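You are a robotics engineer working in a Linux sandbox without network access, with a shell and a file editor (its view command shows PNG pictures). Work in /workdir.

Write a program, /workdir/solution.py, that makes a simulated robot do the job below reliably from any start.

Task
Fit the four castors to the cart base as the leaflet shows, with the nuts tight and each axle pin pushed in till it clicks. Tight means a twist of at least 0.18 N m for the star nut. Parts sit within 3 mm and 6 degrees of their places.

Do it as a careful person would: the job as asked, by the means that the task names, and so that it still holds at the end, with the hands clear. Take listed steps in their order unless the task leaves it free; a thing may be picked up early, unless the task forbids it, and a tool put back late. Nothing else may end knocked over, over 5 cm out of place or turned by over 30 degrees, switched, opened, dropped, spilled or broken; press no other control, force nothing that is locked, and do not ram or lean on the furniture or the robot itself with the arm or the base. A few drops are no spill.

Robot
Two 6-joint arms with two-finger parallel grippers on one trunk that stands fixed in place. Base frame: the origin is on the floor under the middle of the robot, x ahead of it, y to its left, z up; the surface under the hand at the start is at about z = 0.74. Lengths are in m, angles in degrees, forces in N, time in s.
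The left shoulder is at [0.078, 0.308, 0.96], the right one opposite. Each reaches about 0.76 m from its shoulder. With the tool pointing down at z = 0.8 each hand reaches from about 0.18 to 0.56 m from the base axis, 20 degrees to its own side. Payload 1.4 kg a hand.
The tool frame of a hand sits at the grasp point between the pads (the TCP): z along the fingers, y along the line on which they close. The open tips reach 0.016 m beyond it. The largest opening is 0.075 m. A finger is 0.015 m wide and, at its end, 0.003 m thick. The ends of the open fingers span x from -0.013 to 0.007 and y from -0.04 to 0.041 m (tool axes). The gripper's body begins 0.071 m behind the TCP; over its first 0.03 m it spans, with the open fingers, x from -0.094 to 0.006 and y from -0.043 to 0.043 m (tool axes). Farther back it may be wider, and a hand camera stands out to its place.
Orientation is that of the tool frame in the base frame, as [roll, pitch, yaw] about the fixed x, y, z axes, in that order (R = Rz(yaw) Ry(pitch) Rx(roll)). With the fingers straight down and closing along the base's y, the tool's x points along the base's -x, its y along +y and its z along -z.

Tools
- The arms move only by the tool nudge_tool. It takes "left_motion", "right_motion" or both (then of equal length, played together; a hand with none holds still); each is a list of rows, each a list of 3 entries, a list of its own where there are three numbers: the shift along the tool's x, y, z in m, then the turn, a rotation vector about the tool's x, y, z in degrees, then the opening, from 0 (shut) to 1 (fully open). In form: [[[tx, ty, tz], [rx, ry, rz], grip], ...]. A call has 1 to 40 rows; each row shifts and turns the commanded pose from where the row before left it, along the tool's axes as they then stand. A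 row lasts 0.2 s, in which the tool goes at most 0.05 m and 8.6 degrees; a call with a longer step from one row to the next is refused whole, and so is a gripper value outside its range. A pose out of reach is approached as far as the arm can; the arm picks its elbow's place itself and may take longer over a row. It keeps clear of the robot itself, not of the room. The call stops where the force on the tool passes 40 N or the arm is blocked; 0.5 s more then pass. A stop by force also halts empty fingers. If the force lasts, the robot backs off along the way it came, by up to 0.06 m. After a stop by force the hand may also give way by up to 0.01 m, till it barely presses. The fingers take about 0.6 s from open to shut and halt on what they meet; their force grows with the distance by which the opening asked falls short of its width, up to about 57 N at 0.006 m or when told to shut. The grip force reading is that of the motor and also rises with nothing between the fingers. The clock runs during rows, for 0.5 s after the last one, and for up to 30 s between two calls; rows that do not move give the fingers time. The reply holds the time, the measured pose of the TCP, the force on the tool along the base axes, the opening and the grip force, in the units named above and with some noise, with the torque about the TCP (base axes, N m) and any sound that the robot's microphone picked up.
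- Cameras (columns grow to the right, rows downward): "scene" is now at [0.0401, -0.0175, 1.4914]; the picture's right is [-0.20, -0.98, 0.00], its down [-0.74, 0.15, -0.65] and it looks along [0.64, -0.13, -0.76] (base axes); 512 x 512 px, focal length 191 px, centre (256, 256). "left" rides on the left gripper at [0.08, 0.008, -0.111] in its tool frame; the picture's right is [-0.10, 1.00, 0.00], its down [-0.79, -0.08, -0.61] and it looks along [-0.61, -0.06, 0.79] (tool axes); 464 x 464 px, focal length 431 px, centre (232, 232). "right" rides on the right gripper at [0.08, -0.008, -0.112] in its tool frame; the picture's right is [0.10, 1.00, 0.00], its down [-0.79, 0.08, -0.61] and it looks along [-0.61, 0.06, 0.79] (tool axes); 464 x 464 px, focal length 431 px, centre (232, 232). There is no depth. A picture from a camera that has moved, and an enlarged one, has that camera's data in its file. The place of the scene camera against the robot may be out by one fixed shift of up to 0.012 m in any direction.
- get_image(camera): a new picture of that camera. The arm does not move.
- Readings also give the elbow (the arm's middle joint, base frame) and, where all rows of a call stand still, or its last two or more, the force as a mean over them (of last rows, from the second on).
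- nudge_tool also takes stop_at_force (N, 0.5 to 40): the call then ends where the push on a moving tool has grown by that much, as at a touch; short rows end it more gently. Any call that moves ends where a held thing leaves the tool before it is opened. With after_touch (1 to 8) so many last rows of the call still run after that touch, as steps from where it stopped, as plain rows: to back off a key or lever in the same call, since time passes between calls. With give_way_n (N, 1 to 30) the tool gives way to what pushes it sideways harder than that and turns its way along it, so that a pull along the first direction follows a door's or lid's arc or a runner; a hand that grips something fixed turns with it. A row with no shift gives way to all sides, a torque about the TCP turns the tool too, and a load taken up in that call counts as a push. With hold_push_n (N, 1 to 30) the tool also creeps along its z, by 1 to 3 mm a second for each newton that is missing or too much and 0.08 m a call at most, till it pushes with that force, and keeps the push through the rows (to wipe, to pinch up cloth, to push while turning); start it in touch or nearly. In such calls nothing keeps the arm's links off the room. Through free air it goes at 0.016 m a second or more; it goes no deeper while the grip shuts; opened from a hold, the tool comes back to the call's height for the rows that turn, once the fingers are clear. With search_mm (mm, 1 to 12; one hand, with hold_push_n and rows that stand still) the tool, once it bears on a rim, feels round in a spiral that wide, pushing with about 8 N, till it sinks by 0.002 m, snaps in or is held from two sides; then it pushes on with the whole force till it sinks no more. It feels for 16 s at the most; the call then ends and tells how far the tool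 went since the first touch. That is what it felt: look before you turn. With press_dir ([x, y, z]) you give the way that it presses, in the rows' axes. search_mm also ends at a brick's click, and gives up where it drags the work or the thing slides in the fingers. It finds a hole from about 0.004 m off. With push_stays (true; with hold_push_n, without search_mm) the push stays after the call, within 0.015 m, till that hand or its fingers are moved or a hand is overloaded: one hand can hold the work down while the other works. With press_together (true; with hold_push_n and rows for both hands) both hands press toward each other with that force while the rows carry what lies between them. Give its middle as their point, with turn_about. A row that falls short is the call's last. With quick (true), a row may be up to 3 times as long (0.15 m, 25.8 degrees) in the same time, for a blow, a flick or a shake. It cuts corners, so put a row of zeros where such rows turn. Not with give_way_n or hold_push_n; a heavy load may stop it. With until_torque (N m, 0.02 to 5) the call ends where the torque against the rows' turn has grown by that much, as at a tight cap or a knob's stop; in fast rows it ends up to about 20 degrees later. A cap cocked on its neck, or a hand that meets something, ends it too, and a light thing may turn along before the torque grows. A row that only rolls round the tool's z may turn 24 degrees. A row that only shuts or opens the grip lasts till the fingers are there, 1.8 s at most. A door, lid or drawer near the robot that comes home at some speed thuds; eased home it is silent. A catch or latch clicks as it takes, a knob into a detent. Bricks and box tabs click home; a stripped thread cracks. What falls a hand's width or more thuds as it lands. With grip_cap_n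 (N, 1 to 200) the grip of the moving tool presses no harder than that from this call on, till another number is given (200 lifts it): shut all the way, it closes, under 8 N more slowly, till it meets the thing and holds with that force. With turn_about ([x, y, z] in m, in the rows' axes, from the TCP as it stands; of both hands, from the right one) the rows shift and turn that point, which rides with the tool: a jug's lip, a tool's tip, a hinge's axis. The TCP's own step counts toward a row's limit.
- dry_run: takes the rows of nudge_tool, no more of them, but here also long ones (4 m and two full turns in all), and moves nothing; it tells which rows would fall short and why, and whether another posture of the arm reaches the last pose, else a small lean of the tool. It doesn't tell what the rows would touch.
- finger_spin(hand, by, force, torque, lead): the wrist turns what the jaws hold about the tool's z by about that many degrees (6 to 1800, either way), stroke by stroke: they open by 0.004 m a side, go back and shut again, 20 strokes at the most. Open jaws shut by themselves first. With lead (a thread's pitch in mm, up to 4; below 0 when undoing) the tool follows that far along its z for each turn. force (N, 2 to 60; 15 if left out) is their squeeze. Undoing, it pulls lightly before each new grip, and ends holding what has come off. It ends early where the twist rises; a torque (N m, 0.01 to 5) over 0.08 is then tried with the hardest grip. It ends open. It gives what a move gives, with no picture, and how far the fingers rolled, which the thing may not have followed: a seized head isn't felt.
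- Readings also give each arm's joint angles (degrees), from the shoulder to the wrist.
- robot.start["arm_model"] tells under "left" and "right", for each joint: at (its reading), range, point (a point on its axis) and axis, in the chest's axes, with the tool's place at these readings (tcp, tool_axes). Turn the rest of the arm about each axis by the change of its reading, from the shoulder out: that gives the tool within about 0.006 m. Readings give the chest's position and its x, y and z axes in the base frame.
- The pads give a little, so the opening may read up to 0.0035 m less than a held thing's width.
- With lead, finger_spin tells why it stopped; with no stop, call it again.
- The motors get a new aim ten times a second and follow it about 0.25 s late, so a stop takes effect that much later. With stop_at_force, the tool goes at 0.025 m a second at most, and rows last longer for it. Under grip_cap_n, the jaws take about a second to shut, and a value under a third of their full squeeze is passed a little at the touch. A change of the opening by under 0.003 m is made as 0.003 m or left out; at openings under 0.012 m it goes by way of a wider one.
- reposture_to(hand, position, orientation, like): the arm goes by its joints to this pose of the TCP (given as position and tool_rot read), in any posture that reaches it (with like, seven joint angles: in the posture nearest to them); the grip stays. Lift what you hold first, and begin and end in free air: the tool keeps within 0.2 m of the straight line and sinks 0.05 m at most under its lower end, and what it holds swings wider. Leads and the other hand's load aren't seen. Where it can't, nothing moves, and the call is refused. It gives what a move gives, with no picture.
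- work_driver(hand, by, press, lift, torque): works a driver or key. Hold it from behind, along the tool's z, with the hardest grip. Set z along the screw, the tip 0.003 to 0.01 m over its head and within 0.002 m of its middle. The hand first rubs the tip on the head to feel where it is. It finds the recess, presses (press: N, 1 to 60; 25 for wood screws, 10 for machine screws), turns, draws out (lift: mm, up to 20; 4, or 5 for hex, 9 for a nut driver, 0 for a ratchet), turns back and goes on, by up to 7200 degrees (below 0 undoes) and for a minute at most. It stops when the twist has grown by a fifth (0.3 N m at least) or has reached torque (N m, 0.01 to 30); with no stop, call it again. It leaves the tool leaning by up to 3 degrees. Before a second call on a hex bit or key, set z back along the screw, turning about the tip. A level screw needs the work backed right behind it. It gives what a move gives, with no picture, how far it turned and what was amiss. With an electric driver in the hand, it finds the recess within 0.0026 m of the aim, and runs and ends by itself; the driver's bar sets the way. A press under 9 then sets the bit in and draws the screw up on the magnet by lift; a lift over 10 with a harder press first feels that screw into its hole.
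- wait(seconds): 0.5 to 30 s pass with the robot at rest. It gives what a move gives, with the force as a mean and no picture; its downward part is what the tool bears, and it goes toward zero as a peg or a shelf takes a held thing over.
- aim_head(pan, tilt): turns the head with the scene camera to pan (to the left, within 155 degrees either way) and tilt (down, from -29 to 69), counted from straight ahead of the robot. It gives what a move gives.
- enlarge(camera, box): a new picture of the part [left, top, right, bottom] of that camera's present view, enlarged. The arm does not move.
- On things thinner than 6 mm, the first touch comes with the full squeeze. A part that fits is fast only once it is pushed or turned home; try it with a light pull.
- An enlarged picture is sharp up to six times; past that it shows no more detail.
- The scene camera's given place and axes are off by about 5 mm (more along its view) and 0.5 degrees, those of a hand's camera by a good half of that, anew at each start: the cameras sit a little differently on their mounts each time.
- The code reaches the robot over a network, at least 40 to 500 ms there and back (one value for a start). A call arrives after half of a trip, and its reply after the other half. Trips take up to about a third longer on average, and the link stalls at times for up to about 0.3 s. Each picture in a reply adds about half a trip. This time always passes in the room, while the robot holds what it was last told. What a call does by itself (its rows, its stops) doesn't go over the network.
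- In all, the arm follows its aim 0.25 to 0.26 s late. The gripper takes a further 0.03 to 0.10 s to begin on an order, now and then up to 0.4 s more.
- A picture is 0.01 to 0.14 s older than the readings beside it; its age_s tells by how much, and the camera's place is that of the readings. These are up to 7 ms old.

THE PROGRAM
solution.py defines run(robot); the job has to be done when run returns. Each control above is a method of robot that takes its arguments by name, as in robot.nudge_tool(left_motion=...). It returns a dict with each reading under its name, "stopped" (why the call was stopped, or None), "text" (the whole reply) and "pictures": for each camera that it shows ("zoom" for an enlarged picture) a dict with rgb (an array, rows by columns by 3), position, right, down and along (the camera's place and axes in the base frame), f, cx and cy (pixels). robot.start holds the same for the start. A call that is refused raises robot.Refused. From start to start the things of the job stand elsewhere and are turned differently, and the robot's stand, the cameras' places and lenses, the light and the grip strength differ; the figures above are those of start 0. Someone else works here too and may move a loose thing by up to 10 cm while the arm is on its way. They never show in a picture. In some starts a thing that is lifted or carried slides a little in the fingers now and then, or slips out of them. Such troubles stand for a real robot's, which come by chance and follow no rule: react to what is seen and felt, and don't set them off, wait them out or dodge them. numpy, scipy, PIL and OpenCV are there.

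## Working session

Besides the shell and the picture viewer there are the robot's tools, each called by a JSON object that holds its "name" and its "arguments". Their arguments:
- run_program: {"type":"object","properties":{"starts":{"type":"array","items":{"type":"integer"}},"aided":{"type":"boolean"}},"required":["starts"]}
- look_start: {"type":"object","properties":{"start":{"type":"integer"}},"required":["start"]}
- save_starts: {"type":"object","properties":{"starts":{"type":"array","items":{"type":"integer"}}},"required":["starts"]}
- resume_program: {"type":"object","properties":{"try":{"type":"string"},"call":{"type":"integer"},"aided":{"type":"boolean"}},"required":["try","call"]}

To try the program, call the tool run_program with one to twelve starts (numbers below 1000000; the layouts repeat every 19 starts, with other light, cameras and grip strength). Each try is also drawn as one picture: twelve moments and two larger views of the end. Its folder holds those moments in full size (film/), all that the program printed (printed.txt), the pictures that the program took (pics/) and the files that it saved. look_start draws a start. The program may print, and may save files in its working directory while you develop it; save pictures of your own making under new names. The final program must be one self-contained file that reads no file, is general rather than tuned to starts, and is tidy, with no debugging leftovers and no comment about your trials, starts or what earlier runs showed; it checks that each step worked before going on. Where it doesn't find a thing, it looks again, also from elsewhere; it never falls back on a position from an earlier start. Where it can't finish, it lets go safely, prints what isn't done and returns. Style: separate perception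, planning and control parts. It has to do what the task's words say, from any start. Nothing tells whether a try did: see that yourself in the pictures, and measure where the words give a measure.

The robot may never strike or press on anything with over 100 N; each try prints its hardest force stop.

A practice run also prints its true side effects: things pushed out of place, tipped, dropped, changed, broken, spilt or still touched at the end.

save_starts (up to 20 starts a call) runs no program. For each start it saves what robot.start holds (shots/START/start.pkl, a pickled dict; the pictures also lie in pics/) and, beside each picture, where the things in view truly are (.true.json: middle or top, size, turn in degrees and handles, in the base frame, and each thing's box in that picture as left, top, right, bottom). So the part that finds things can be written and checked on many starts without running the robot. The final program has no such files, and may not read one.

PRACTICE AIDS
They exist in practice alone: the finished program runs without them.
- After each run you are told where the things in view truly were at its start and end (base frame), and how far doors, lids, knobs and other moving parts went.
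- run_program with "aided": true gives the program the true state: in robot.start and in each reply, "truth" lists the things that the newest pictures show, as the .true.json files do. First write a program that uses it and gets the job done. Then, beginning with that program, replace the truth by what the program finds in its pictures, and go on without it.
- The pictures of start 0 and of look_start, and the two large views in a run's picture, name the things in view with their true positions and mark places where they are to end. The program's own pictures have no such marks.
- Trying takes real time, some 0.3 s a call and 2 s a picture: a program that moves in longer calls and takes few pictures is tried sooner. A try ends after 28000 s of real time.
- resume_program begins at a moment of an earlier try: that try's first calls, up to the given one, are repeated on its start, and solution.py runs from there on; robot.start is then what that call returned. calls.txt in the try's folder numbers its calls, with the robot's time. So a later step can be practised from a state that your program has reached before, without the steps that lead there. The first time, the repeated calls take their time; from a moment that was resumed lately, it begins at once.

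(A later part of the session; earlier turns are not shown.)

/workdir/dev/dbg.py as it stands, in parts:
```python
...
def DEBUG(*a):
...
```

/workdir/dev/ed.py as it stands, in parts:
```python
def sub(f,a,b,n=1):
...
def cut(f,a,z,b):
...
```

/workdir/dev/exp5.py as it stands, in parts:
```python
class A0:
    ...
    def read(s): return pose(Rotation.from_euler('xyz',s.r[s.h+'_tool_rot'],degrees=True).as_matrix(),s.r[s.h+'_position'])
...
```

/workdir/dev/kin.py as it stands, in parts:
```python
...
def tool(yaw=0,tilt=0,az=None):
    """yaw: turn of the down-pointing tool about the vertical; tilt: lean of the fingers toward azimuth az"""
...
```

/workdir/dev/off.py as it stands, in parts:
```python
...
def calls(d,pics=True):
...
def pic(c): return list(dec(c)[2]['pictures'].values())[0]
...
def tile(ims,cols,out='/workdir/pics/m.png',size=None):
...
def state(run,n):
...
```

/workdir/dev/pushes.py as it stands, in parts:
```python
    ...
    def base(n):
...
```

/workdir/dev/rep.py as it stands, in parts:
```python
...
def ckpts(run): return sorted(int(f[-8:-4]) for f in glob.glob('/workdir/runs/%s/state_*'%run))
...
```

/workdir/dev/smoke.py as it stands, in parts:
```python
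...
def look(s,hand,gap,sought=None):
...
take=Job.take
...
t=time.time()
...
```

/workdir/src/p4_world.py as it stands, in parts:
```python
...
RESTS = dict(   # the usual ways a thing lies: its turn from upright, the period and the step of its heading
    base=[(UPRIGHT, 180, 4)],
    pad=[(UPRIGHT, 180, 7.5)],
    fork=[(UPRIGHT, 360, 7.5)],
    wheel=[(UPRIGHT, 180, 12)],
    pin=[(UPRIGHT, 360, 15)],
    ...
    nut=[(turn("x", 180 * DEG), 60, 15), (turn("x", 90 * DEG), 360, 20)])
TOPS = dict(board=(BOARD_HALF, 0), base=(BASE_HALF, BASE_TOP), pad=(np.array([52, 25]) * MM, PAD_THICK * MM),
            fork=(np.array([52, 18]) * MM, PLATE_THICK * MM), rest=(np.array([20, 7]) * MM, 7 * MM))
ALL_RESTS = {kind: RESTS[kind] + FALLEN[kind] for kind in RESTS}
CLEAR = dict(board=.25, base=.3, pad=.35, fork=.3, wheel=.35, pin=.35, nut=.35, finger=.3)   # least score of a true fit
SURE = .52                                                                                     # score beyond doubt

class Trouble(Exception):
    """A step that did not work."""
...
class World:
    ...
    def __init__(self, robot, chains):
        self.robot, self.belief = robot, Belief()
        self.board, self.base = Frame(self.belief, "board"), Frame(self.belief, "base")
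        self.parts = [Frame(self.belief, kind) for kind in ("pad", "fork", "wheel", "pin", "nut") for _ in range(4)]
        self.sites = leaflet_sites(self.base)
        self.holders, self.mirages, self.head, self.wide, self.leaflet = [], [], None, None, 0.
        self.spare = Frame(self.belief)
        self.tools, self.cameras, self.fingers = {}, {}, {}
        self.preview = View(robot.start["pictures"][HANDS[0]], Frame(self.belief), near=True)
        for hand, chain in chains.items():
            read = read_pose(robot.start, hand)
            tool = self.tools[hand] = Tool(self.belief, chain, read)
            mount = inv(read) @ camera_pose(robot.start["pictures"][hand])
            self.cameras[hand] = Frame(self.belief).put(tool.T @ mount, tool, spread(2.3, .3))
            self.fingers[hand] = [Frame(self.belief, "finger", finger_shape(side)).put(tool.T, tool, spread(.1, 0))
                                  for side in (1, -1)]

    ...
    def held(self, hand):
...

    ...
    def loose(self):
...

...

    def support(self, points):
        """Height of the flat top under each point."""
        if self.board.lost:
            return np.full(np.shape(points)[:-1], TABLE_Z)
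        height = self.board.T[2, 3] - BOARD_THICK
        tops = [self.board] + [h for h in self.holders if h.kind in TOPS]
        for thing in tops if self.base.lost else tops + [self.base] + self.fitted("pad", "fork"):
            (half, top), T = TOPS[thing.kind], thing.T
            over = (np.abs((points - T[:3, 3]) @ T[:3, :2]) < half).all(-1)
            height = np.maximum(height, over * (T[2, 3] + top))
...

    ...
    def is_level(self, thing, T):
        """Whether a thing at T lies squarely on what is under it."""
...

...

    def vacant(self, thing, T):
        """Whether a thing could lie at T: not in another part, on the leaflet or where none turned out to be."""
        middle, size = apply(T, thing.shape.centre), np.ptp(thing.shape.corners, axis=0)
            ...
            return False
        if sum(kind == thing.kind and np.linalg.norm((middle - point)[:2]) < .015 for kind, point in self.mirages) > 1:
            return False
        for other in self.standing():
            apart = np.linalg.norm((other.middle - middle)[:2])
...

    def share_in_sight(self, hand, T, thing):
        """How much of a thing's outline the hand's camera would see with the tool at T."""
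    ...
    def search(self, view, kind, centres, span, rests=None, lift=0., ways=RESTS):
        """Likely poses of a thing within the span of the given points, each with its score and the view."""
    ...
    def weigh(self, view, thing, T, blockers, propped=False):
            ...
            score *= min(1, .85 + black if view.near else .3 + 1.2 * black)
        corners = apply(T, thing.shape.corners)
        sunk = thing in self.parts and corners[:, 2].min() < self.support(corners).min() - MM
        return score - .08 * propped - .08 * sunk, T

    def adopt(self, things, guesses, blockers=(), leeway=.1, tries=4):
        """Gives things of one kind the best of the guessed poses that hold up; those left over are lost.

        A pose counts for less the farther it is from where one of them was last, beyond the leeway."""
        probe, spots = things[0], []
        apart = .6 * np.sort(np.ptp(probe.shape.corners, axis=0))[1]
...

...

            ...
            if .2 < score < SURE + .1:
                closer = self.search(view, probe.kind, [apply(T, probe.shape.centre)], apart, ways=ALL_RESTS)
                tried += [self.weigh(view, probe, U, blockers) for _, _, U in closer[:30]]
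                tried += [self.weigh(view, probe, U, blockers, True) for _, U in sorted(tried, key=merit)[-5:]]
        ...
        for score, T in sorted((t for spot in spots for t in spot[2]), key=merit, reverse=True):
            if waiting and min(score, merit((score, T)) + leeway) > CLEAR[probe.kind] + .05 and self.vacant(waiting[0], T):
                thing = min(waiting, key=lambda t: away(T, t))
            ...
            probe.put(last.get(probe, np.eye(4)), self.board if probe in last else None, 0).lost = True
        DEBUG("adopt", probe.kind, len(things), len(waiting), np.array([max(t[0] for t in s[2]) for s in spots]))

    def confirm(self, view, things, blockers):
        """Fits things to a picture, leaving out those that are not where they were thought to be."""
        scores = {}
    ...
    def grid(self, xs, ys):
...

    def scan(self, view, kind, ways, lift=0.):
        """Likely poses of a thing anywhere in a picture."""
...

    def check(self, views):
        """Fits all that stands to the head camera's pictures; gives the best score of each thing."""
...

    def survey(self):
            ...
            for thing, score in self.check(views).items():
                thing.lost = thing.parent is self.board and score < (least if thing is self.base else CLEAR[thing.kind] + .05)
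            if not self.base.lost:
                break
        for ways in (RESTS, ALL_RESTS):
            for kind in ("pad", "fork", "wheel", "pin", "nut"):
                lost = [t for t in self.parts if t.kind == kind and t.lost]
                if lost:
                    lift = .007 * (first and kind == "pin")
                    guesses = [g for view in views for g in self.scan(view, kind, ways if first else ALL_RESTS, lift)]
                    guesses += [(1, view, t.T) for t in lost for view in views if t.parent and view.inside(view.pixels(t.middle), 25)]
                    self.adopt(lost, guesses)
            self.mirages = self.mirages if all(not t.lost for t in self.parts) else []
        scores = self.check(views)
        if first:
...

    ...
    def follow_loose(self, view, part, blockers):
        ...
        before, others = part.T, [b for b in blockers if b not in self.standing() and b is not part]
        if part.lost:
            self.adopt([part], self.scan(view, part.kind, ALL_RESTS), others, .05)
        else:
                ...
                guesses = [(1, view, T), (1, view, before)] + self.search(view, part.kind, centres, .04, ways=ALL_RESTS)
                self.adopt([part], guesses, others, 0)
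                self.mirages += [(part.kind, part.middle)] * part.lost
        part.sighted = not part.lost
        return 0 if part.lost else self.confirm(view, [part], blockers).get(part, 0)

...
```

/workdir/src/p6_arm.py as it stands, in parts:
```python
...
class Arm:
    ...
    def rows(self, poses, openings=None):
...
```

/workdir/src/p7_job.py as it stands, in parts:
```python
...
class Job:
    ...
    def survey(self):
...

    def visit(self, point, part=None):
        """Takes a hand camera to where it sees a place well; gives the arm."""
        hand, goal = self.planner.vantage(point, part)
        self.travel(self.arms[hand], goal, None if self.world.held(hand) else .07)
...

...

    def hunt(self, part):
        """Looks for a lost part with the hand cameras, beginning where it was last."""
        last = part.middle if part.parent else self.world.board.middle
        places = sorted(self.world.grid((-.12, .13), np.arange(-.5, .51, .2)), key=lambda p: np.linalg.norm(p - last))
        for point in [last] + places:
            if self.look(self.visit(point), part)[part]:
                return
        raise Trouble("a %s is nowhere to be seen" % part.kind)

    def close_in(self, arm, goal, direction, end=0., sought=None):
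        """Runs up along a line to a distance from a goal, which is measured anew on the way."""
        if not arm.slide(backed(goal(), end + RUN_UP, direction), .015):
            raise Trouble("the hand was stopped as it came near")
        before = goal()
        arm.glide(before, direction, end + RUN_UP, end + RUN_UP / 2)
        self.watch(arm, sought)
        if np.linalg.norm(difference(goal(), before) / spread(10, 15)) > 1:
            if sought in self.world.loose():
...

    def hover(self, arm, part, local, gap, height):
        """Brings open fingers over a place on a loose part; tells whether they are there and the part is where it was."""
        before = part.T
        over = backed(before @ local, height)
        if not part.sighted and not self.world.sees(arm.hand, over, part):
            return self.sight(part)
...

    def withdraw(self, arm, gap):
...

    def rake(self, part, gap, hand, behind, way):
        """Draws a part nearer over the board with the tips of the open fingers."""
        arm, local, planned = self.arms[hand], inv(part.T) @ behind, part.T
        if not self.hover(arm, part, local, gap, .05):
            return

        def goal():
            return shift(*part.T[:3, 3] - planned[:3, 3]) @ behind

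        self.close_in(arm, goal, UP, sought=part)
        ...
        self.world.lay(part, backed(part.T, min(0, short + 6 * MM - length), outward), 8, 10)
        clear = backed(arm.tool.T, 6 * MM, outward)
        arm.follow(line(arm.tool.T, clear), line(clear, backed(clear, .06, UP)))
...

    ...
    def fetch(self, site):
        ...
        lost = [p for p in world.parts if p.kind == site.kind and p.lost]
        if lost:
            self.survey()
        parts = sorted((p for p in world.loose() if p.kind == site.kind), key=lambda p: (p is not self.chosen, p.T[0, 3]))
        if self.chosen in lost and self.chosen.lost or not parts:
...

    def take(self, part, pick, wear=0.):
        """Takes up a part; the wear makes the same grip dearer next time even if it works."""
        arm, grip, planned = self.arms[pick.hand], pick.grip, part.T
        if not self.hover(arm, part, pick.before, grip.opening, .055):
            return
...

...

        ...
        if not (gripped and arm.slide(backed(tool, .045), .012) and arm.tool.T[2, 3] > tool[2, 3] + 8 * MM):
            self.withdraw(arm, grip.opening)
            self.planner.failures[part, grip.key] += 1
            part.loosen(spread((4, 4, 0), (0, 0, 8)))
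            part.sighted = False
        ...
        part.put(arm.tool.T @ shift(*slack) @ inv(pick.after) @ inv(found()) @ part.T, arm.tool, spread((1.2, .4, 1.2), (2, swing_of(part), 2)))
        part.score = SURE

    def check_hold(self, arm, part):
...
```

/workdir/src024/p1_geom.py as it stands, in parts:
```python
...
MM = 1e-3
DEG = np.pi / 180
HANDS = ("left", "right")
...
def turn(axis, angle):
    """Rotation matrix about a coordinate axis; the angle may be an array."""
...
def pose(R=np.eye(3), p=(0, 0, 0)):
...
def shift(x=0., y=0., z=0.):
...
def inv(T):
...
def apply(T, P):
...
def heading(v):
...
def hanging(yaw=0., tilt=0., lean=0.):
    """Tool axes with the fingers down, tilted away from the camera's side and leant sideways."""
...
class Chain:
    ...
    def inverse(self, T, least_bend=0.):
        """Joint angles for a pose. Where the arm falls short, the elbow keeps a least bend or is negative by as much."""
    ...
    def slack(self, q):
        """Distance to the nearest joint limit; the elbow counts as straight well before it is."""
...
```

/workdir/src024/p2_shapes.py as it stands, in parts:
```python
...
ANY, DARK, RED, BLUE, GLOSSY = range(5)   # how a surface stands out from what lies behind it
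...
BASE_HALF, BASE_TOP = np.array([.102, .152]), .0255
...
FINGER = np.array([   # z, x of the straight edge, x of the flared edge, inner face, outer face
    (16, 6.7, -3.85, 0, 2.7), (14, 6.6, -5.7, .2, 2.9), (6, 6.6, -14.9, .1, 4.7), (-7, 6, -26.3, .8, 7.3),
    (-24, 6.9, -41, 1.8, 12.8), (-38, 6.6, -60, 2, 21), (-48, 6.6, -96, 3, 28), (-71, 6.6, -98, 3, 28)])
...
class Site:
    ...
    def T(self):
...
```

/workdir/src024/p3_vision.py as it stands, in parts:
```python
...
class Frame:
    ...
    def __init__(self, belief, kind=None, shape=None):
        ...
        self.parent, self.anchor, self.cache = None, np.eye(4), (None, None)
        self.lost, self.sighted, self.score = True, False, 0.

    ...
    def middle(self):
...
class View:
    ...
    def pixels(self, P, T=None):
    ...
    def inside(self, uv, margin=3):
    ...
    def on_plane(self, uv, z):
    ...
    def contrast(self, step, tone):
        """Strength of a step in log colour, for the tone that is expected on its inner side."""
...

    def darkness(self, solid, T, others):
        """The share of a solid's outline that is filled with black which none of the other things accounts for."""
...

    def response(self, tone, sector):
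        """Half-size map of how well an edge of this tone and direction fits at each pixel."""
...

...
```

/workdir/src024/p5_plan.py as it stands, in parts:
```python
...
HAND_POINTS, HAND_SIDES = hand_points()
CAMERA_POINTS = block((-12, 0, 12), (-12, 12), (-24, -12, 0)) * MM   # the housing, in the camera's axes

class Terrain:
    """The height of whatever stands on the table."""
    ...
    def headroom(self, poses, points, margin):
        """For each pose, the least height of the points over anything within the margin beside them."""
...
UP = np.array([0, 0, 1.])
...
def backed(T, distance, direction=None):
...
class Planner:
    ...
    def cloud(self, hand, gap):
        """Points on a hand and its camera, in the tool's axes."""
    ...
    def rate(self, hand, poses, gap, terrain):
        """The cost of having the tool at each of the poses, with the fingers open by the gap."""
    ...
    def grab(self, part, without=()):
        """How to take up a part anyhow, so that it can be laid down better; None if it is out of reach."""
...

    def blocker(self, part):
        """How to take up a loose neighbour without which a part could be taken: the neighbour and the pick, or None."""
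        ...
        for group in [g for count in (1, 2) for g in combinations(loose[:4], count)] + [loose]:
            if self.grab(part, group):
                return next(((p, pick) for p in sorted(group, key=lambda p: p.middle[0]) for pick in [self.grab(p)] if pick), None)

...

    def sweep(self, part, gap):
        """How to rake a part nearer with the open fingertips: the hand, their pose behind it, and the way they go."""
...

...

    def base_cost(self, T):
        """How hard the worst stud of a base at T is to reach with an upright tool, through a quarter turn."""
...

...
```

View /workdir/pics/m.png

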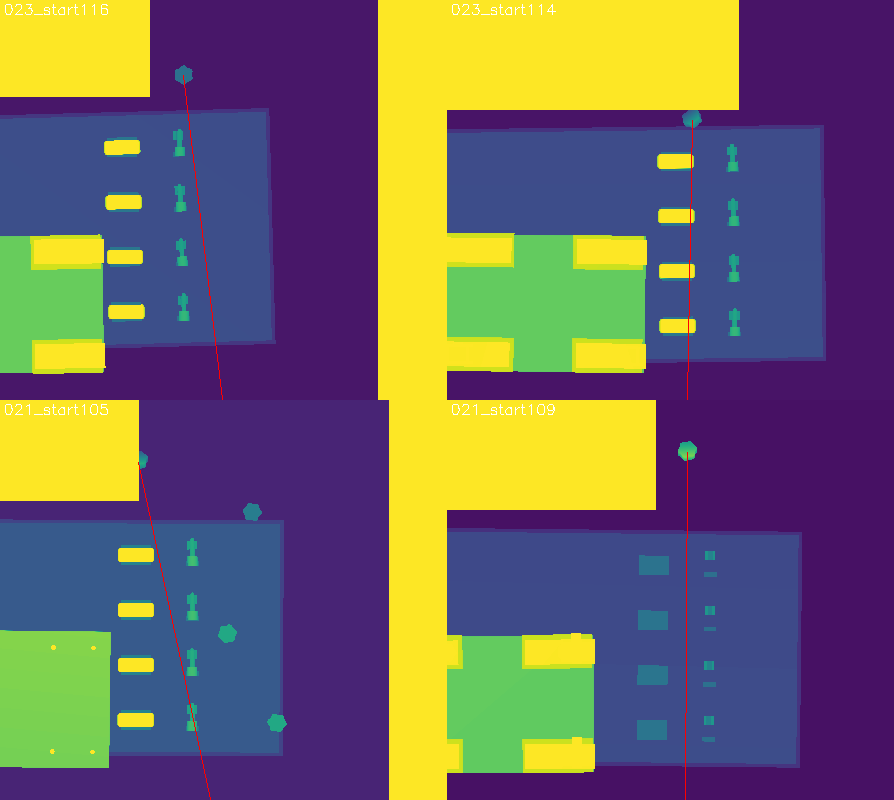

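```bash
cd /workdir; cat > dev/t33.py <<'P'
exec(open('/workdir/dev/off.py').read());exec(open('/workdir/dev/rep.py').read())
for run,n in (('023_start116',1002),('021_start105',47),('021_start109',47)):
    job=state(run,n if n in ckpts(run) else ckpts(run)[0]);W=job.world;P=job.planner
    far=max([p for p in W.parts if p.kind=='nut'],key=lambda p:p.middle[0]);tool=W.tools['right']
    if '105' in run: W.leaflet=.04
    print(run,far.middle,np.linalg.norm((far.middle-tool.chain.root)[:2]))
    for name,without in (('all',[far]),('clear',W.loose())):
        terrain=Terrain(W,without);rad=heading(far.middle-tool.chain.root);out=turn('z',rad)[:,0];res=[]
        for roll in (-112,-90,-70,-50,-30,0,30,50,70,90,112):
            best=(-1,)
            for tilt,aside,h in product(range(45,82,2),range(-24,25,6),(.011,)):
                R=hanging(rad+aside*DEG,tilt*DEG)@turn('z',roll*DEG)
                b=np.arange(-.04,.05,.002)
                poses=pose(R,np.r_[far.middle[:2],W.support(far.middle)+h]+b[:,None]*out-R@(.004,0,.016))
                q=tool.chain.inverse(poses)-tool.offset
                ok=(tool.chain.slack(q)>0)&(terrain.headroom(poses,P.cloud('right',0),3*MM)>1*MM)
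                if ok.any() and b[ok].max()>best[0]: best=(b[ok].max(),tilt,aside)
            res.append('%d:%s'%(roll,'%d/t%d/a%d'%(best[0]/MM,*best[1:]) if len(best)>1 else '-'))
        print(' ',name,' '.join(res))
P
python3 dev/t33.py
```

```text
023_start116 [ 0.77 -0.23  0.75] 0.71068341580254
  all -112:- -90:44/t63/a24 -70:28/t63/a24 -50:24/t63/a24 -30:6/t57/a18 0:-3/t53/a0 30:8/t55/a-12 50:20/t59/a0 70:44/t65/a-18 90:46/t63/a-18 112:16/t45/a-6
  clear -112:12/t45/a6 -90:44/t63/a24 -70:28/t63/a24 -50:24/t63/a24 -30:6/t57/a18 0:-3/t53/a0 30:8/t55/a-12 50:24/t59/a-6 70:44/t65/a-18 90:46/t63/a-18 112:16/t45/a-6
021_start105 [ 0.79 -0.16  0.75] 0.7406229634923909
  all -112:- -90:-17/t47/a18 -70:4/t63/a24 -50:2/t65/a24 -30:-27/t55/a24 0:-33/t53/a0 30:-25/t55/a0 50:-13/t55/a-12 70:18/t69/a-6 90:14/t67/a0 112:-17/t45/a0
  clear -112:-13/t45/a6 -90:14/t63/a24 -70:12/t69/a24 -50:2/t65/a24 -30:-27/t55/a24 0:-33/t53/a0 30:-21/t55/a-12 50:-3/t59/a-12 70:20/t69/a-18 90:22/t67/a-12 112:-13/t47/a0
021_start109 [ 0.82 -0.31  0.75] 0.7562338982699081
  all -112:- -90:- -70:- -50:- -30:- 0:- 30:- 50:-33/t59/a-18 70:0/t67/a-6 90:-1/t67/a0 112:-36/t47/a6
  clear -112:- -90:-27/t63/a24 -70:- -50:- -30:- 0:- 30:- 50:-19/t59/a-12 70:0/t67/a-6 90:-1/t67/a0 112:-36/t47/a6
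```

```bash
cd /workdir; cp -r src src025; cat > dev/t34.py <<'P'
exec(open('/workdir/dev/off.py').read());exec(open('/workdir/dev/rep.py').read())
ims=[]
for s in range(110,122):
    C=calls('024_start%d'%s,False)
    zs=[i for i,c in enumerate(C[:12]) if c[0]=='enlarge']
    hs=[i for i,c in enumerate(C) if c[0]=='get_image' and c[1]['camera']!='scene']
    row=[]
    for i in (zs[4],hs[min(len(hs)-1,75)]):
        rgb=cv2.GaussianBlur(pic(C[i])['rgb'].astype(np.float32),(0,0),.7);L=np.log(rgb+12);red=L[...,0]-L[...,1]
        r=cv2.GaussianBlur(red,(0,0),1.5);m=np.median(r)
        row.append('%.2f p90 %.2f p99 %.2f max %.2f'%(m,np.percentile(r,90),np.percentile(r,99),r.max()))
        im=np.clip(rgb*1.2,0,255).astype(np.uint8);im[r>.45]=(255,255,0);im[r>.6]=(255,0,255);ims.append(cv2.resize(im,(200,200),interpolation=cv2.INTER_AREA))
    print(s,row)
tile(ims,6)
P
python3 dev/t34.py
```

```text
110 ['0.13 p90 0.17 p99 0.27 max 1.10', '-0.01 p90 0.14 p99 0.27 max 0.95']
111 ['0.06 p90 0.10 p99 0.19 max 0.99', '-0.01 p90 0.12 p99 0.29 max 1.00']
112 ['0.11 p90 0.15 p99 0.26 max 1.05', '0.09 p90 0.23 p99 0.46 max 1.00']
113 ['0.09 p90 0.14 p99 0.23 max 1.07', '0.13 p90 0.21 p99 0.39 max 0.96']
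114 ['0.14 p90 0.19 p99 0.28 max 1.10', '-0.01 p90 0.15 p99 0.30 max 0.94']
115 ['0.12 p90 0.17 p99 0.27 max 1.07', '0.05 p90 0.15 p99 0.27 max 1.09']
116 ['0.10 p90 0.13 p99 0.23 max 1.01', '0.01 p90 0.11 p99 0.29 max 0.87']
117 ['0.13 p90 0.16 p99 0.27 max 1.08', '0.03 p90 0.15 p99 0.32 max 0.99']
118 ['0.14 p90 0.18 p99 0.28 max 1.08', '0.05 p90 0.12 p99 0.17 max 0.94']
119 ['0.11 p90 0.15 p99 0.25 max 1.04', '0.10 p90 0.15 p99 0.27 max 0.95']
120 ['0.17 p90 0.21 p99 0.31 max 1.11', '0.02 p90 0.13 p99 0.28 max 1.03']
121 ['0.08 p90 0.11 p99 0.21 max 1.05', '0.02 p90 0.10 p99 0.29 max 0.90']
```

View /workdir/pics/m.png

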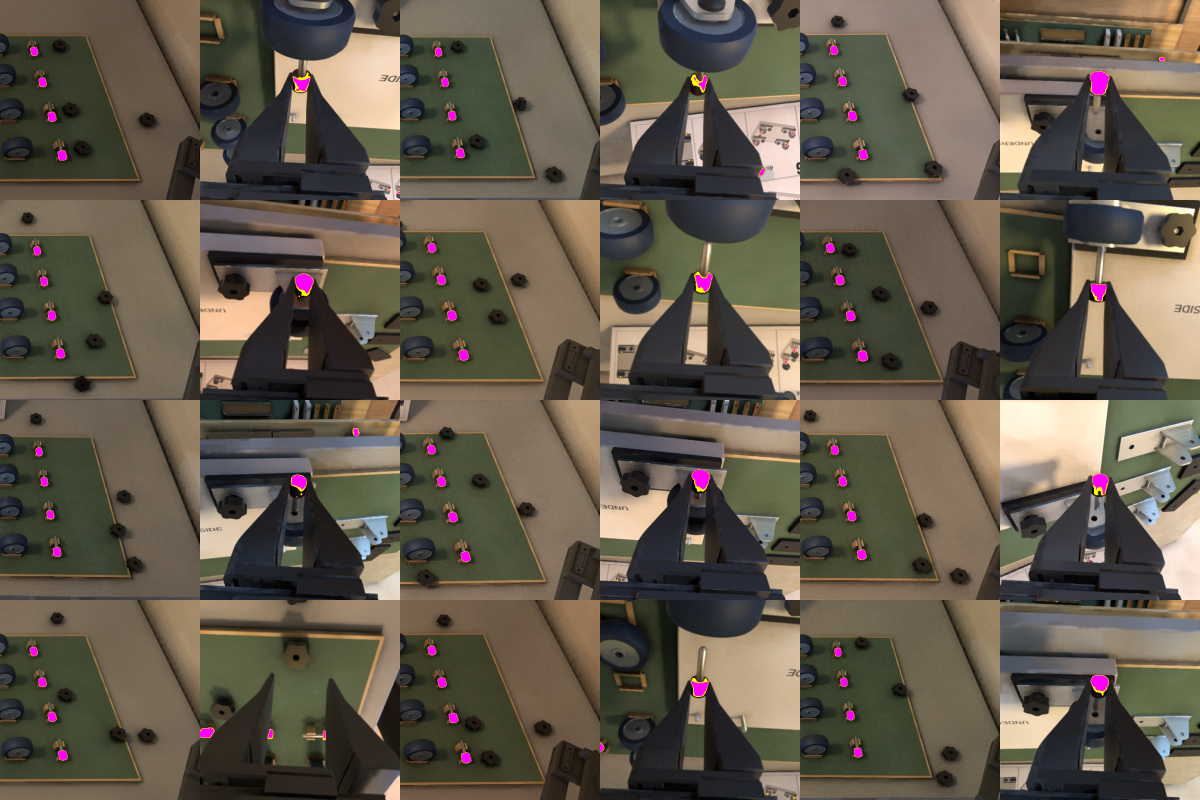

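```bash
cd /workdir; cat dev/ed.py; cat > /tmp/e1.py <<'P'
exec(open('/workdir/dev/ed.py').read())
cut('p3','    def darkness(self, solid, T, others):','    def response(self, tone, sector):','''    def free_of(self, things, margin=0):
        """The pixels that none of the things covers."""
        taken = np.zeros(self.rgb.shape[:2], np.uint8)
        for thing in things:
            for solid in thing.shape.solids:
                cv2.fillConvexPoly(taken, cv2.convexHull(self.pixels(apply(thing.T, solid.corners)).astype(np.int32)), 1)
        return cv2.dilate(taken, np.ones((2 * margin + 1,) * 2)) == 0

    def rings(self, solid, T, scales):
        """Rows and columns of pixels on a solid's outline, drawn at each of the scales."""
        uv = self.pixels(apply(T, solid.corners))
        rings = np.concatenate([uv.mean(0) + scale * (uv - uv.mean(0)) for scale in scales])
        return tuple(np.clip(rings, 0, self.limit - 1).astype(int).T[::-1])

    def darkness(self, solid, T, others):
        """The share of a solid's outline that is filled with black which none of the other things accounts for."""
        inner, outer = self.rings(solid, T, (.3, .55, .8)), self.rings(solid, T, (1.6, 2, 2.4))
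        black, around = (self.contrast(np.log(self.rgb[at] + 12), DARK) for at in (inner, outer))
        return np.mean((black > np.percentile(around, 55) + .12) & self.free_of(others)[inner])

    def reds(self, others):
        """The pixels that are as red as a pin's head and that none of the other things accounts for."""
        return (self.rgb[..., 0] + 12 > 1.65 * (self.rgb[..., 1] + 12)) & self.free_of(others, 2)

''')
sub('p3','self.lost, self.sighted, self.score = True, False, 0.','self.lost, self.sighted, self.score, self.misses = True, False, 0., 0')
sub('p4','''TOPS = dict(''','''PROPPED = dict(
    nut=[(turn("x", tilt * DEG) @ turn("z", spin * DEG), 360, 20) for tilt, spin in ((28, 0), (40, 30), (72, 0), (80, 30), (110, 0), (140, 0))],
    pin=[(turn("y", tilt * DEG), 360, 15) for tilt in (-50, -20, 15, 40)])
TOPS = dict(''')
sub('p4','''for kind in RESTS}
''','''for kind in RESTS}
ANYHOW = {kind: ALL_RESTS[kind] + PROPPED.get(kind, []) for kind in RESTS}
''')
sub('p4','self.holders, self.mirages, self.head, self.wide, self.leaflet = [], [], None, None, 0.','''self.holders, self.head, self.wide, self.leaflet = [], None, None, 0.
        self.leads, self.mirages = {}, []''')
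sub('p4','''    def support(self, points):''','''    def pins(self):
        return [t for t in self.parts if t.kind == "pin" and not t.lost]

    def support(self, points):''')
sub('p4','''    def vacant(self, thing, T):
        """Whether a thing could lie at T: not in another part, on the leaflet or where none turned out to be."""''','''    def miss(self, part, felt=False):
        """Takes note that a part was not found where it seemed to be, by a hand camera or by the fingers."""
        self.mirages.append((part.kind, part.middle, felt))
        part.misses += 1

    def forget_misses(self, kind):
        self.mirages = [mirage for mirage in self.mirages if mirage[0] != kind]

    def vacant(self, thing, T):
        """Whether a thing could lie at T: not in another part, on the leaflet or far from the board."""''')
sub('p4','''        if sum(kind == thing.kind and np.linalg.norm((middle - point)[:2]) < .015 for kind, point in self.mirages) > 1:
            return False
''','')
sub('p4','''        corners = apply(T, thing.shape.corners)
        sunk = thing in self.parts and corners[:, 2].min() < self.support(corners).min() - MM
        return score - .08 * propped - .08 * sunk, T

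    def adopt(self, things, guesses, blockers=(), leeway=.1, tries=4):''','''        if thing.kind == "pin":
            score *= min(1, .2 + 1.4 * view.reds(self.pins())[view.rings(thing.shape.solids[0], T, (.2, .45, .7))].mean())
        corners, middle = apply(T, thing.shape.corners), apply(T, thing.shape.centre)
        sunk = thing in self.parts and corners[:, 2].min() < self.support(corners).min() - MM
        belied = sum(kind == thing.kind and (felt or not view.near) and np.linalg.norm((middle - point)[:2]) < .03
                     for kind, point, felt in self.mirages)
        return score - .08 * propped - .08 * sunk - .1 * belied, T

    def adopt(self, things, guesses, blockers=(), leeway=.1, lenience=0., tries=4):''')
sub('p4','''        A pose counts for less the farther it is from where one of them was last, beyond the leeway."""''','''        A pose counts for less the farther it is from where one of them was last, beyond the leeway.
        Gives the places that were looked at, the likeliest first."""''')
sub('p4','apart, ways=ALL_RESTS)\n                tried','apart, ways=ANYHOW)\n                tried')
sub('p4','> CLEAR[probe.kind] + .05 and self.vacant','> CLEAR[probe.kind] + .05 - lenience and self.vacant')
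sub('p4','''for s in spots]))

    def confirm''','''for s in spots]))
        return [middle for middle, _, _ in spots]

    def confirm''')
cut('p4','    def scan(self, view, kind, ways, lift=0.):','    def check(self, views):','''    def red_spots(self, view):
        """Where the heads of lost pins in a picture may lie: at the height of the board or of the base."""
        _, _, stats, middles = cv2.connectedComponentsWithStats(view.reds(self.pins()).astype(np.uint8))
        spots = sorted((k for k in range(1, len(stats)) if 30 < stats[k, cv2.CC_STAT_AREA] < 6000), key=lambda k: -stats[k, -1])
        points = [view.on_plane(middles[k], self.board.T[2, 3] + up + 7 * MM) for k in spots[:8] for up in (0, BASE_TOP)]
        return [point for point in points if abs(point[2] - self.support(point)) < 22 * MM]

    def scan(self, view, kind, ways, lift=0.):
        """Likely poses of a thing anywhere in a picture."""
        if kind == "pin":
            return self.search(view, kind, self.red_spots(view), .025, lift=lift, ways=ways)
        places = (np.arange(4) + .5) / 4
        centres = [view.on_plane(view.limit * (u, v), self.board.T[2, 3]) for u in places for v in places]
        span = .14 * view.limit[0] * np.linalg.norm(centres[0] - view.camera.T[:3, 3]) / view.f
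        return self.search(view, kind, centres, span, lift=lift, ways=ways)

''')
sub('p4','''                thing.lost = thing.parent is self.board and score < (least if thing is self.base else CLEAR[thing.kind] + .05)''',
'''                faint = score < (least if thing is self.base else CLEAR[thing.kind] + .05)
                thing.lost = faint and thing.parent is self.board and not thing.sighted''')
sub('p4','''        for ways in (RESTS, ALL_RESTS):
            for kind in ("pad", "fork", "wheel", "pin", "nut"):
                lost = [t for t in self.parts if t.kind == kind and t.lost]
                if lost:
                    lift = .007 * (first and kind == "pin")
                    guesses = [g for view in views for g in self.scan(view, kind, ways if first else ALL_RESTS, lift)]
                    guesses += [(1, view, t.T) for t in lost for view in views if t.parent and view.inside(view.pixels(t.middle), 25)]
                    self.adopt(lost, guesses)
            self.mirages = self.mirages if all(not t.lost for t in self.parts) else []
''','''        for ways, kind in product((RESTS, ALL_RESTS)[not first:], ("pad", "fork", "wheel", "pin", "nut")):
            lost = [t for t in self.parts if t.kind == kind and t.lost]
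            if lost:
                guesses = [g for view in views for g in self.scan(view, kind, ways, .007 * (ways is RESTS and kind == "pin"))]
                guesses += [(1, view, t.T) for t in lost for view in views if t.parent and view.inside(view.pixels(t.middle), 25)]
                self.leads[kind] = self.adopt(lost, guesses)[:len(lost) + 2]
''')
sub('p4','''        if part.lost:
            self.adopt([part], self.scan(view, part.kind, ALL_RESTS), others, .05)''','''        lenience = .04 * min(part.misses, 2)
        if part.lost:
            self.adopt([part], self.scan(view, part.kind, ALL_RESTS), others, .1, lenience - .05)''')
sub('p4','''                self.adopt([part], guesses, others, 0)
                self.mirages += [(part.kind, part.middle)] * part.lost
''','''                self.adopt([part], guesses, others, 0, lenience)
            if part.lost:
                self.miss(part)
''')
# planning
sub('p5','''    def blocker(self, part):''','''    def blocker(self, part):''')
sub('p5','            if self.grab(part, group):','            if self.grab(part, group) or self.stretch(part, group):')
cut('p5','    def sweep(self, part, gap):','    def base_cost(self, T):','''    def free_run(self, part, outward, terrain):
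        """How far a part can slide against a direction."""
        free = terrain.headroom(backed(part.T, -np.arange(1, 16)[:, None] * .01, outward), part.shape.rows[::3, :3], 3 * MM) > -2 * MM
        return .01 * np.argmin(np.r_[free, False])

    def sweep(self, part):
        """How to rake a part nearer with the open fingertips: the hand, the gap, their pose behind it, and the way they go."""
        world, best, gap = self.world, (np.inf,), dict(pad=40, nut=12).get(part.kind, 20) * MM
        terrain, others = Terrain(world), Terrain(world, [part])
        middle = np.r_[part.middle[:2], max(world.support(part.middle), world.board.T[2, 3]) + 2 * MM]
        for hand, aside in product(HANDS, np.arange(-30, 31, 10) * DEG):
            azimuth = heading(middle - world.tools[hand].chain.root) + aside
            outward, tilts, beyond = turn("z", azimuth)[:, 0], np.arange(10, 53, 3)[:, None] * DEG, np.arange(0, .08, .003)
            length, R = self.free_run(part, outward, others), hanging(azimuth, tilts)
            poses = pose(R, middle + beyond[:, None] * outward - R @ FINGERTIP)
            cost = self.rate(hand, poses, gap, terrain) + 3 * tilts + 20 * beyond + 2 * abs(aside) - 40 * min(length, .1)
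            at = np.unravel_index(cost.argmin(), cost.shape)
            if length > .015 and cost[at] < best[0]:
                best = cost[at], hand, gap, poses[at], -outward * (length + .004)
        return best[1:]

    def stretch(self, part, without=()):
        """As sweep, for a part that is too far for that: the shut fingers are rolled on their side and laid on it."""
        world, best = self.world, (np.inf,)
        terrain, others = Terrain(world, without), Terrain(world, [part, *without])
        ridges = np.array([(6, side * np.interp(-z, -FINGER[:, 0], FINGER[:, 4]), z) for z in range(-24, 17, 2) for side in (1, -1)]) * MM
        asides, tilts, rolls, beyond = (grid.ravel() for grid in np.meshgrid(
            np.arange(-24, 25, 6) * DEG, np.arange(52, 75, 2) * DEG, np.array([-90, -70, -50, 50, 70, 90]) * DEG, np.arange(0, .03, .002)))
        for hand in HANDS:
            tool, cloud = world.tools[hand], self.cloud(hand, 0)
            radial = heading(part.middle - tool.chain.root)
            outward, R = turn("z", radial)[:, 0], hanging(radial + asides, tilts) @ turn("z", rolls)
            poses = pose(R, part.middle + beyond[:, None] * outward - R @ FINGERTIP)
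            poses = backed(poses, -terrain.headroom(poses, ridges, 0)[:, None] - 4 * MM, UP)
            slack = tool.chain.slack(tool.chain.inverse(backed(poses, .01, UP)) - tool.offset) / DEG
            clear = [others.headroom(backed(poses, -back, outward), cloud, 4 * MM) > MM for back in np.arange(0, .075, .01)]
            length = np.minimum(.01 * (np.cumprod(clear, 0).sum(0) - 1), self.free_run(part, outward, others))
            cost = 2 * tilts + 2 * np.abs(asides) + ((.024 - beyond) / .008) ** 2 + np.maximum(8 - slack, 0) / 4 - 60 * length
            at = np.where((slack > -4) & (length > .015), cost, np.inf).argmin()
            if slack[at] > -4 and length[at] > .015 and cost[at] < best[0]:
                best = cost[at], hand, 0., poses[at], -outward * length[at]
                DEBUG("stretch %.1f" % cost[at], hand, np.array([asides[at], tilts[at], rolls[at]]) / DEG, beyond[at], length[at], slack[at])
        return best[1:]

    def vantage(self, point, part=None, nearest=.18):
        """A hand, and a pose for it from which its camera has a clear view of a point or of a part there.

        Each further look at the same place tends to be from elsewhere."""
        world, terrain, choices, distances = self.world, Terrain(self.world), [], np.arange(nearest, .39, .04)
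        for hand, aside, tilt in product(HANDS, (0, -25, 25, -50, 50), (-30, -15, 0, 15, 28)):
            mount, key = world.cameras[hand].local, (*np.round(point[:2] / .08), hand, np.sign(aside), tilt)
            R = hanging(heading(point - world.tools[hand].chain.root) + aside * DEG, tilt * DEG)
            sight = R @ mount[:3, :3] @ (0, -.2, 1)
            poses = pose(R, point - np.outer(distances, sight) - R @ mount[:3, 3])
            cost = self.rate(hand, backed(poses, -.02, UP), .07, terrain) + 20 * distances + abs(aside) / 50 + abs(tilt) / 30
            choices.append((cost.min() + 5 * bool(world.held(hand)) + self.failures[key], key, hand, poses[cost.argmin()]))
        choices = [c for c in sorted(choices, key=lambda c: c[0])[:10] if np.isfinite(c[0])]
        if not choices:
            raise Trouble("no hand can look there")
        _, key, hand, goal = min(choices, key=lambda c: c[0] - (8 * world.share_in_sight(*c[2:], part) if part else 0))
        self.failures[key] += 1
        return hand, goal

''')
sub('p5','''CAMERA_POINTS =''','''FINGERTIP = FINGER[0, [1, 3, 0]] * MM
CAMERA_POINTS =''')
# job
sub('p7','''    def visit(self, point, part=None):''','''    def visit(self, point, part=None, nearest=.18):''')
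sub('p7','self.planner.vantage(point, part)','self.planner.vantage(point, part, nearest)')
cut('p7','    def hunt(self, part):','    def close_in(','''    def hunt(self, part):
        """Looks for a lost part with the hand cameras: where it was or seemed to be, then all over the table."""
        world, visited = self.world, []
        last = part.middle if part.parent else world.board.middle
        leads = [last] + [point for kind, point, _ in world.mirages if kind == part.kind] + world.leads[part.kind]
        rest = sorted(world.grid((-.12, .12), np.arange(-.5, .51, .2)), key=lambda p: np.linalg.norm(p - last))
        for point, nearest in [(p, .18) for p in leads] + [(p, .26) for p in rest]:
            if all(np.linalg.norm(point - other) > .03 for other in visited):
                visited.append(point)
                with suppress(Trouble):
                    if self.look(self.visit(point, None, nearest), part)[part]:
                        return
        part.misses += 1
        world.forget_misses(part.kind)
        raise Trouble("a %s is nowhere to be seen" % part.kind)

''')
sub('p7','''    def hover(self, arm, part, local, gap, height):
        """Brings open fingers over a place on a loose part; tells whether they are there and the part is where it was."""
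        before = part.T
        over = backed(before @ local, height)
''','''    def hover(self, arm, part, over, gap):
        """Brings the fingers to a pose over a loose part; tells whether they are there and the part is where it was."""
        before = part.T
''')
sub('p7','''    def rake(self, part, gap, hand, behind, way):
        """Draws a part nearer over the board with the tips of the open fingers."""
        arm, local, planned = self.arms[hand], inv(part.T) @ behind, part.T
        if not self.hover(arm, part, local, gap, .05):
            return

        def goal():
            return shift(*part.T[:3, 3] - planned[:3, 3]) @ behind
''','''    def rake(self, part, hand, gap, behind, way):
        """Draws a part nearer with the tips of the fingers."""
        arm, planned = self.arms[hand], part.middle
        if not self.hover(arm, part, backed(behind, .045, UP), gap):
            return

        def goal():
            return shift(*part.middle - planned) @ behind
''')
sub('p7','clear = backed(arm.tool.T, 6 * MM, outward)','clear = backed(arm.tool.T, 6 * MM, outward + UP)')
sub('p7','if not self.hover(arm, part, pick.before, grip.opening, .055):','if not self.hover(arm, part, backed(part.T @ pick.before, .055), grip.opening):')
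cut('p7','''        if lost:
            self.survey()
        parts = sorted''','    def take(self','''        if lost and not (self.chosen in world.loose() and self.chosen.sighted):
            self.survey()
        parts = sorted((p for p in world.loose() if p.kind == site.kind), key=lambda p: (p is not self.chosen, p.T[0, 3]))
        if self.chosen in lost and self.chosen.lost or not parts:
            part, self.chosen = self.chosen if self.chosen in lost else lost[0], None
            self.hunt(part)
            self.chosen = part
        else:
            self.obtain(parts, site)

    def obtain(self, parts, site):
        """Takes up the first of the parts that has a way to the site; failing that, works toward one."""
        planner = self.planner
        for part in parts:
            pick = planner.pick(part, site)
            if pick:
                self.chosen = part
                return self.take(part, pick)
        for part in parts:
            self.chosen = part
            if not part.sighted:
                return self.sight(part)
            sweep = planner.sweep(part)
            pick = None if sweep and part.kind == "pad" and self.world.is_level(part, part.T) else planner.grab(part)
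            if pick:
                return self.take(part, pick, 1.)
            sweep = sweep or planner.stretch(part)
            if sweep:
                return self.rake(part, *sweep)
            blocker = planner.blocker(part)
            if blocker:
                return self.take(*blocker, 1.)
            part.sighted = False
        self.survey()
        raise Trouble("no %s can be got at" % site.kind)

''')
sub('p7','''            self.withdraw(arm, grip.opening)
            self.planner.failures[part, grip.key] += 1
''','''            if arm.gap < 2 * MM:
                self.world.miss(part, True)
            self.withdraw(arm, grip.opening)
            self.planner.failures[part, grip.key] += 1
''')
sub('p7','''        part.score = SURE
''','''        part.score, part.misses = SURE, 0
        self.world.forget_misses(part.kind)
''')
P
python3 /tmp/e1.py; cat dev/smoke.py | head -60; cat build.sh dev/expa.sh
```

```text
def sub(f,a,b,n=1):
    f='/workdir/src/'+[x for x in __import__('os').listdir('/workdir/src') if x.startswith(f)][0]
    s=open(f).read();assert s.count(a)>=1,(f,a);assert n==0 or s.count(a)==n,(f,a,s.count(a));open(f,'w').write(s.replace(a,b))
def cut(f,a,z,b):
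    "replace from the start of a up to (not including) z"
    f='/workdir/src/'+[x for x in __import__('os').listdir('/workdir/src') if x.startswith(f)][0]
    s=open(f).read();assert s.count(a)==1,(f,a,s.count(a));i=s.index(a);j=s.index(z,i+1) if z else len(s);open(f,'w').write(s[:i]+b+s[j:])
"""smoke.py RUN: the whole job from the first checkpoint on an ideal robot with no pictures"""
exec(open('/workdir/dev/off.py').read());exec(open('/workdir/dev/rep.py').read())
run_=sys.argv[1];job=state(run_,ckpts(run_)[0]);W=job.world
class Ideal:
    class Refused(Exception): pass
    def __init__(s): s.n=0;s.T={h:a.aim for h,a in job.arms.items()};s.gap={h:a.gap for h,a in job.arms.items()};s.turns=0;s.rows=0
    def reply(s,stopped=None,text=''):
        s.n+=1;r=dict(stopped=stopped,text=text)
        for h in HANDS: r.update({h+'_position':s.T[h][:3,3],h+'_tool_rot':Rotation.from_matrix(s.T[h][:3,:3]).as_euler('xyz',degrees=True),h+'_finger_gap':s.gap[h],h+'_wrist_torque':[0,0,.5],h+'_joint angles':[0]*7})
        return r
    def reposture_to(s,hand,position,orientation,like): return s.reply()
    def nudge_tool(s,**k):
        for h in HANDS:
            rows=k.get(h+'_motion',[]);s.rows+=len(rows);assert len(rows)<=40
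            for t,r,g in rows:
                assert np.linalg.norm(t)<=.05 and np.linalg.norm(r)<=8.6 and 0<=g<=1,(t,r,g)
                s.T[h]=s.T[h]@pose(exp_rot(np.array(r)*DEG),t);s.gap[h]=max(g*.075,WIDTH[0] if g<.7 or WIDTH[0]>.05 else 0)
        if 'until_torque' in k:
            s.turns+=1
            if s.turns%4==0: return s.reply('torque')
        return s.reply(text='snap')
WIDTH=[0]
R=Ideal();W.robot=R
for a in job.arms.values(): a.robot=R;a.astray=True;a.posture=[0]*7
LOG[:]=[open('/tmp/smoke.txt','w'),R]
def look(s,hand,gap,sought=None):
    R.n+=1
    if sought: sought.sighted=True
    if sought in s.fitted('nut') and R.turns%4==0 and R.turns>look.t: look.t=R.turns;sought.put(next(x for x in s.sites if x.part is sought).T,s.base,0)
    return {t:.8 for t in s.standing()+[s.held(hand)] if t}
look.t=0;World.look=look;World.survey=lambda s:{t:.4 if t.kind=='fork' else .8 for t in s.standing()}
take=Job.take
def take2(s,part,pick,*a): WIDTH[0]=pick.grip.width-.001;return take(s,part,pick,*a)
Job.take=take2
sq=Job.squeeze
def sq2(s,site): WIDTH[0]=.045;return sq(s,site)
Job.squeeze=sq2
t=time.time()
try: job.assemble()
except Trouble as e: print('FAILED',e)
job.stand_down();print(run_,SUMMARY(job),sum(job.effort.values()),'goes',R.n,'calls',R.rows,'rows %.0f s'%(time.time()-t))
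print(''.join(l for l in open('/tmp/smoke.txt') if 'TROUBLE' in l)[:800],end='')
#!/bin/bash
# build.sh KINDS SITES STATE
cd /workdir; cat src/p*.py dev/rec.py dev/dbg.py > solution.py
echo "KINDS=${1:-STEPS}; SITES=${2:-None}; STATE=${3:-None}; FAR=${4:-None}" >> solution.py; cat dev/main.py >> solution.py; python3 -m py_compile solution.py
#!/bin/bash
# expa.sh FILE : experiment from the start
cd /workdir; cat src/p*.py dev/rec.py dev/dbg.py > solution.py; echo "KINDS=STEPS;SITES=None;STATE=None" >> solution.py; sed '/^def run/,$d' dev/main.py >> solution.py; cat $1 >> solution.py; python3 -m py_compile solution.py
```

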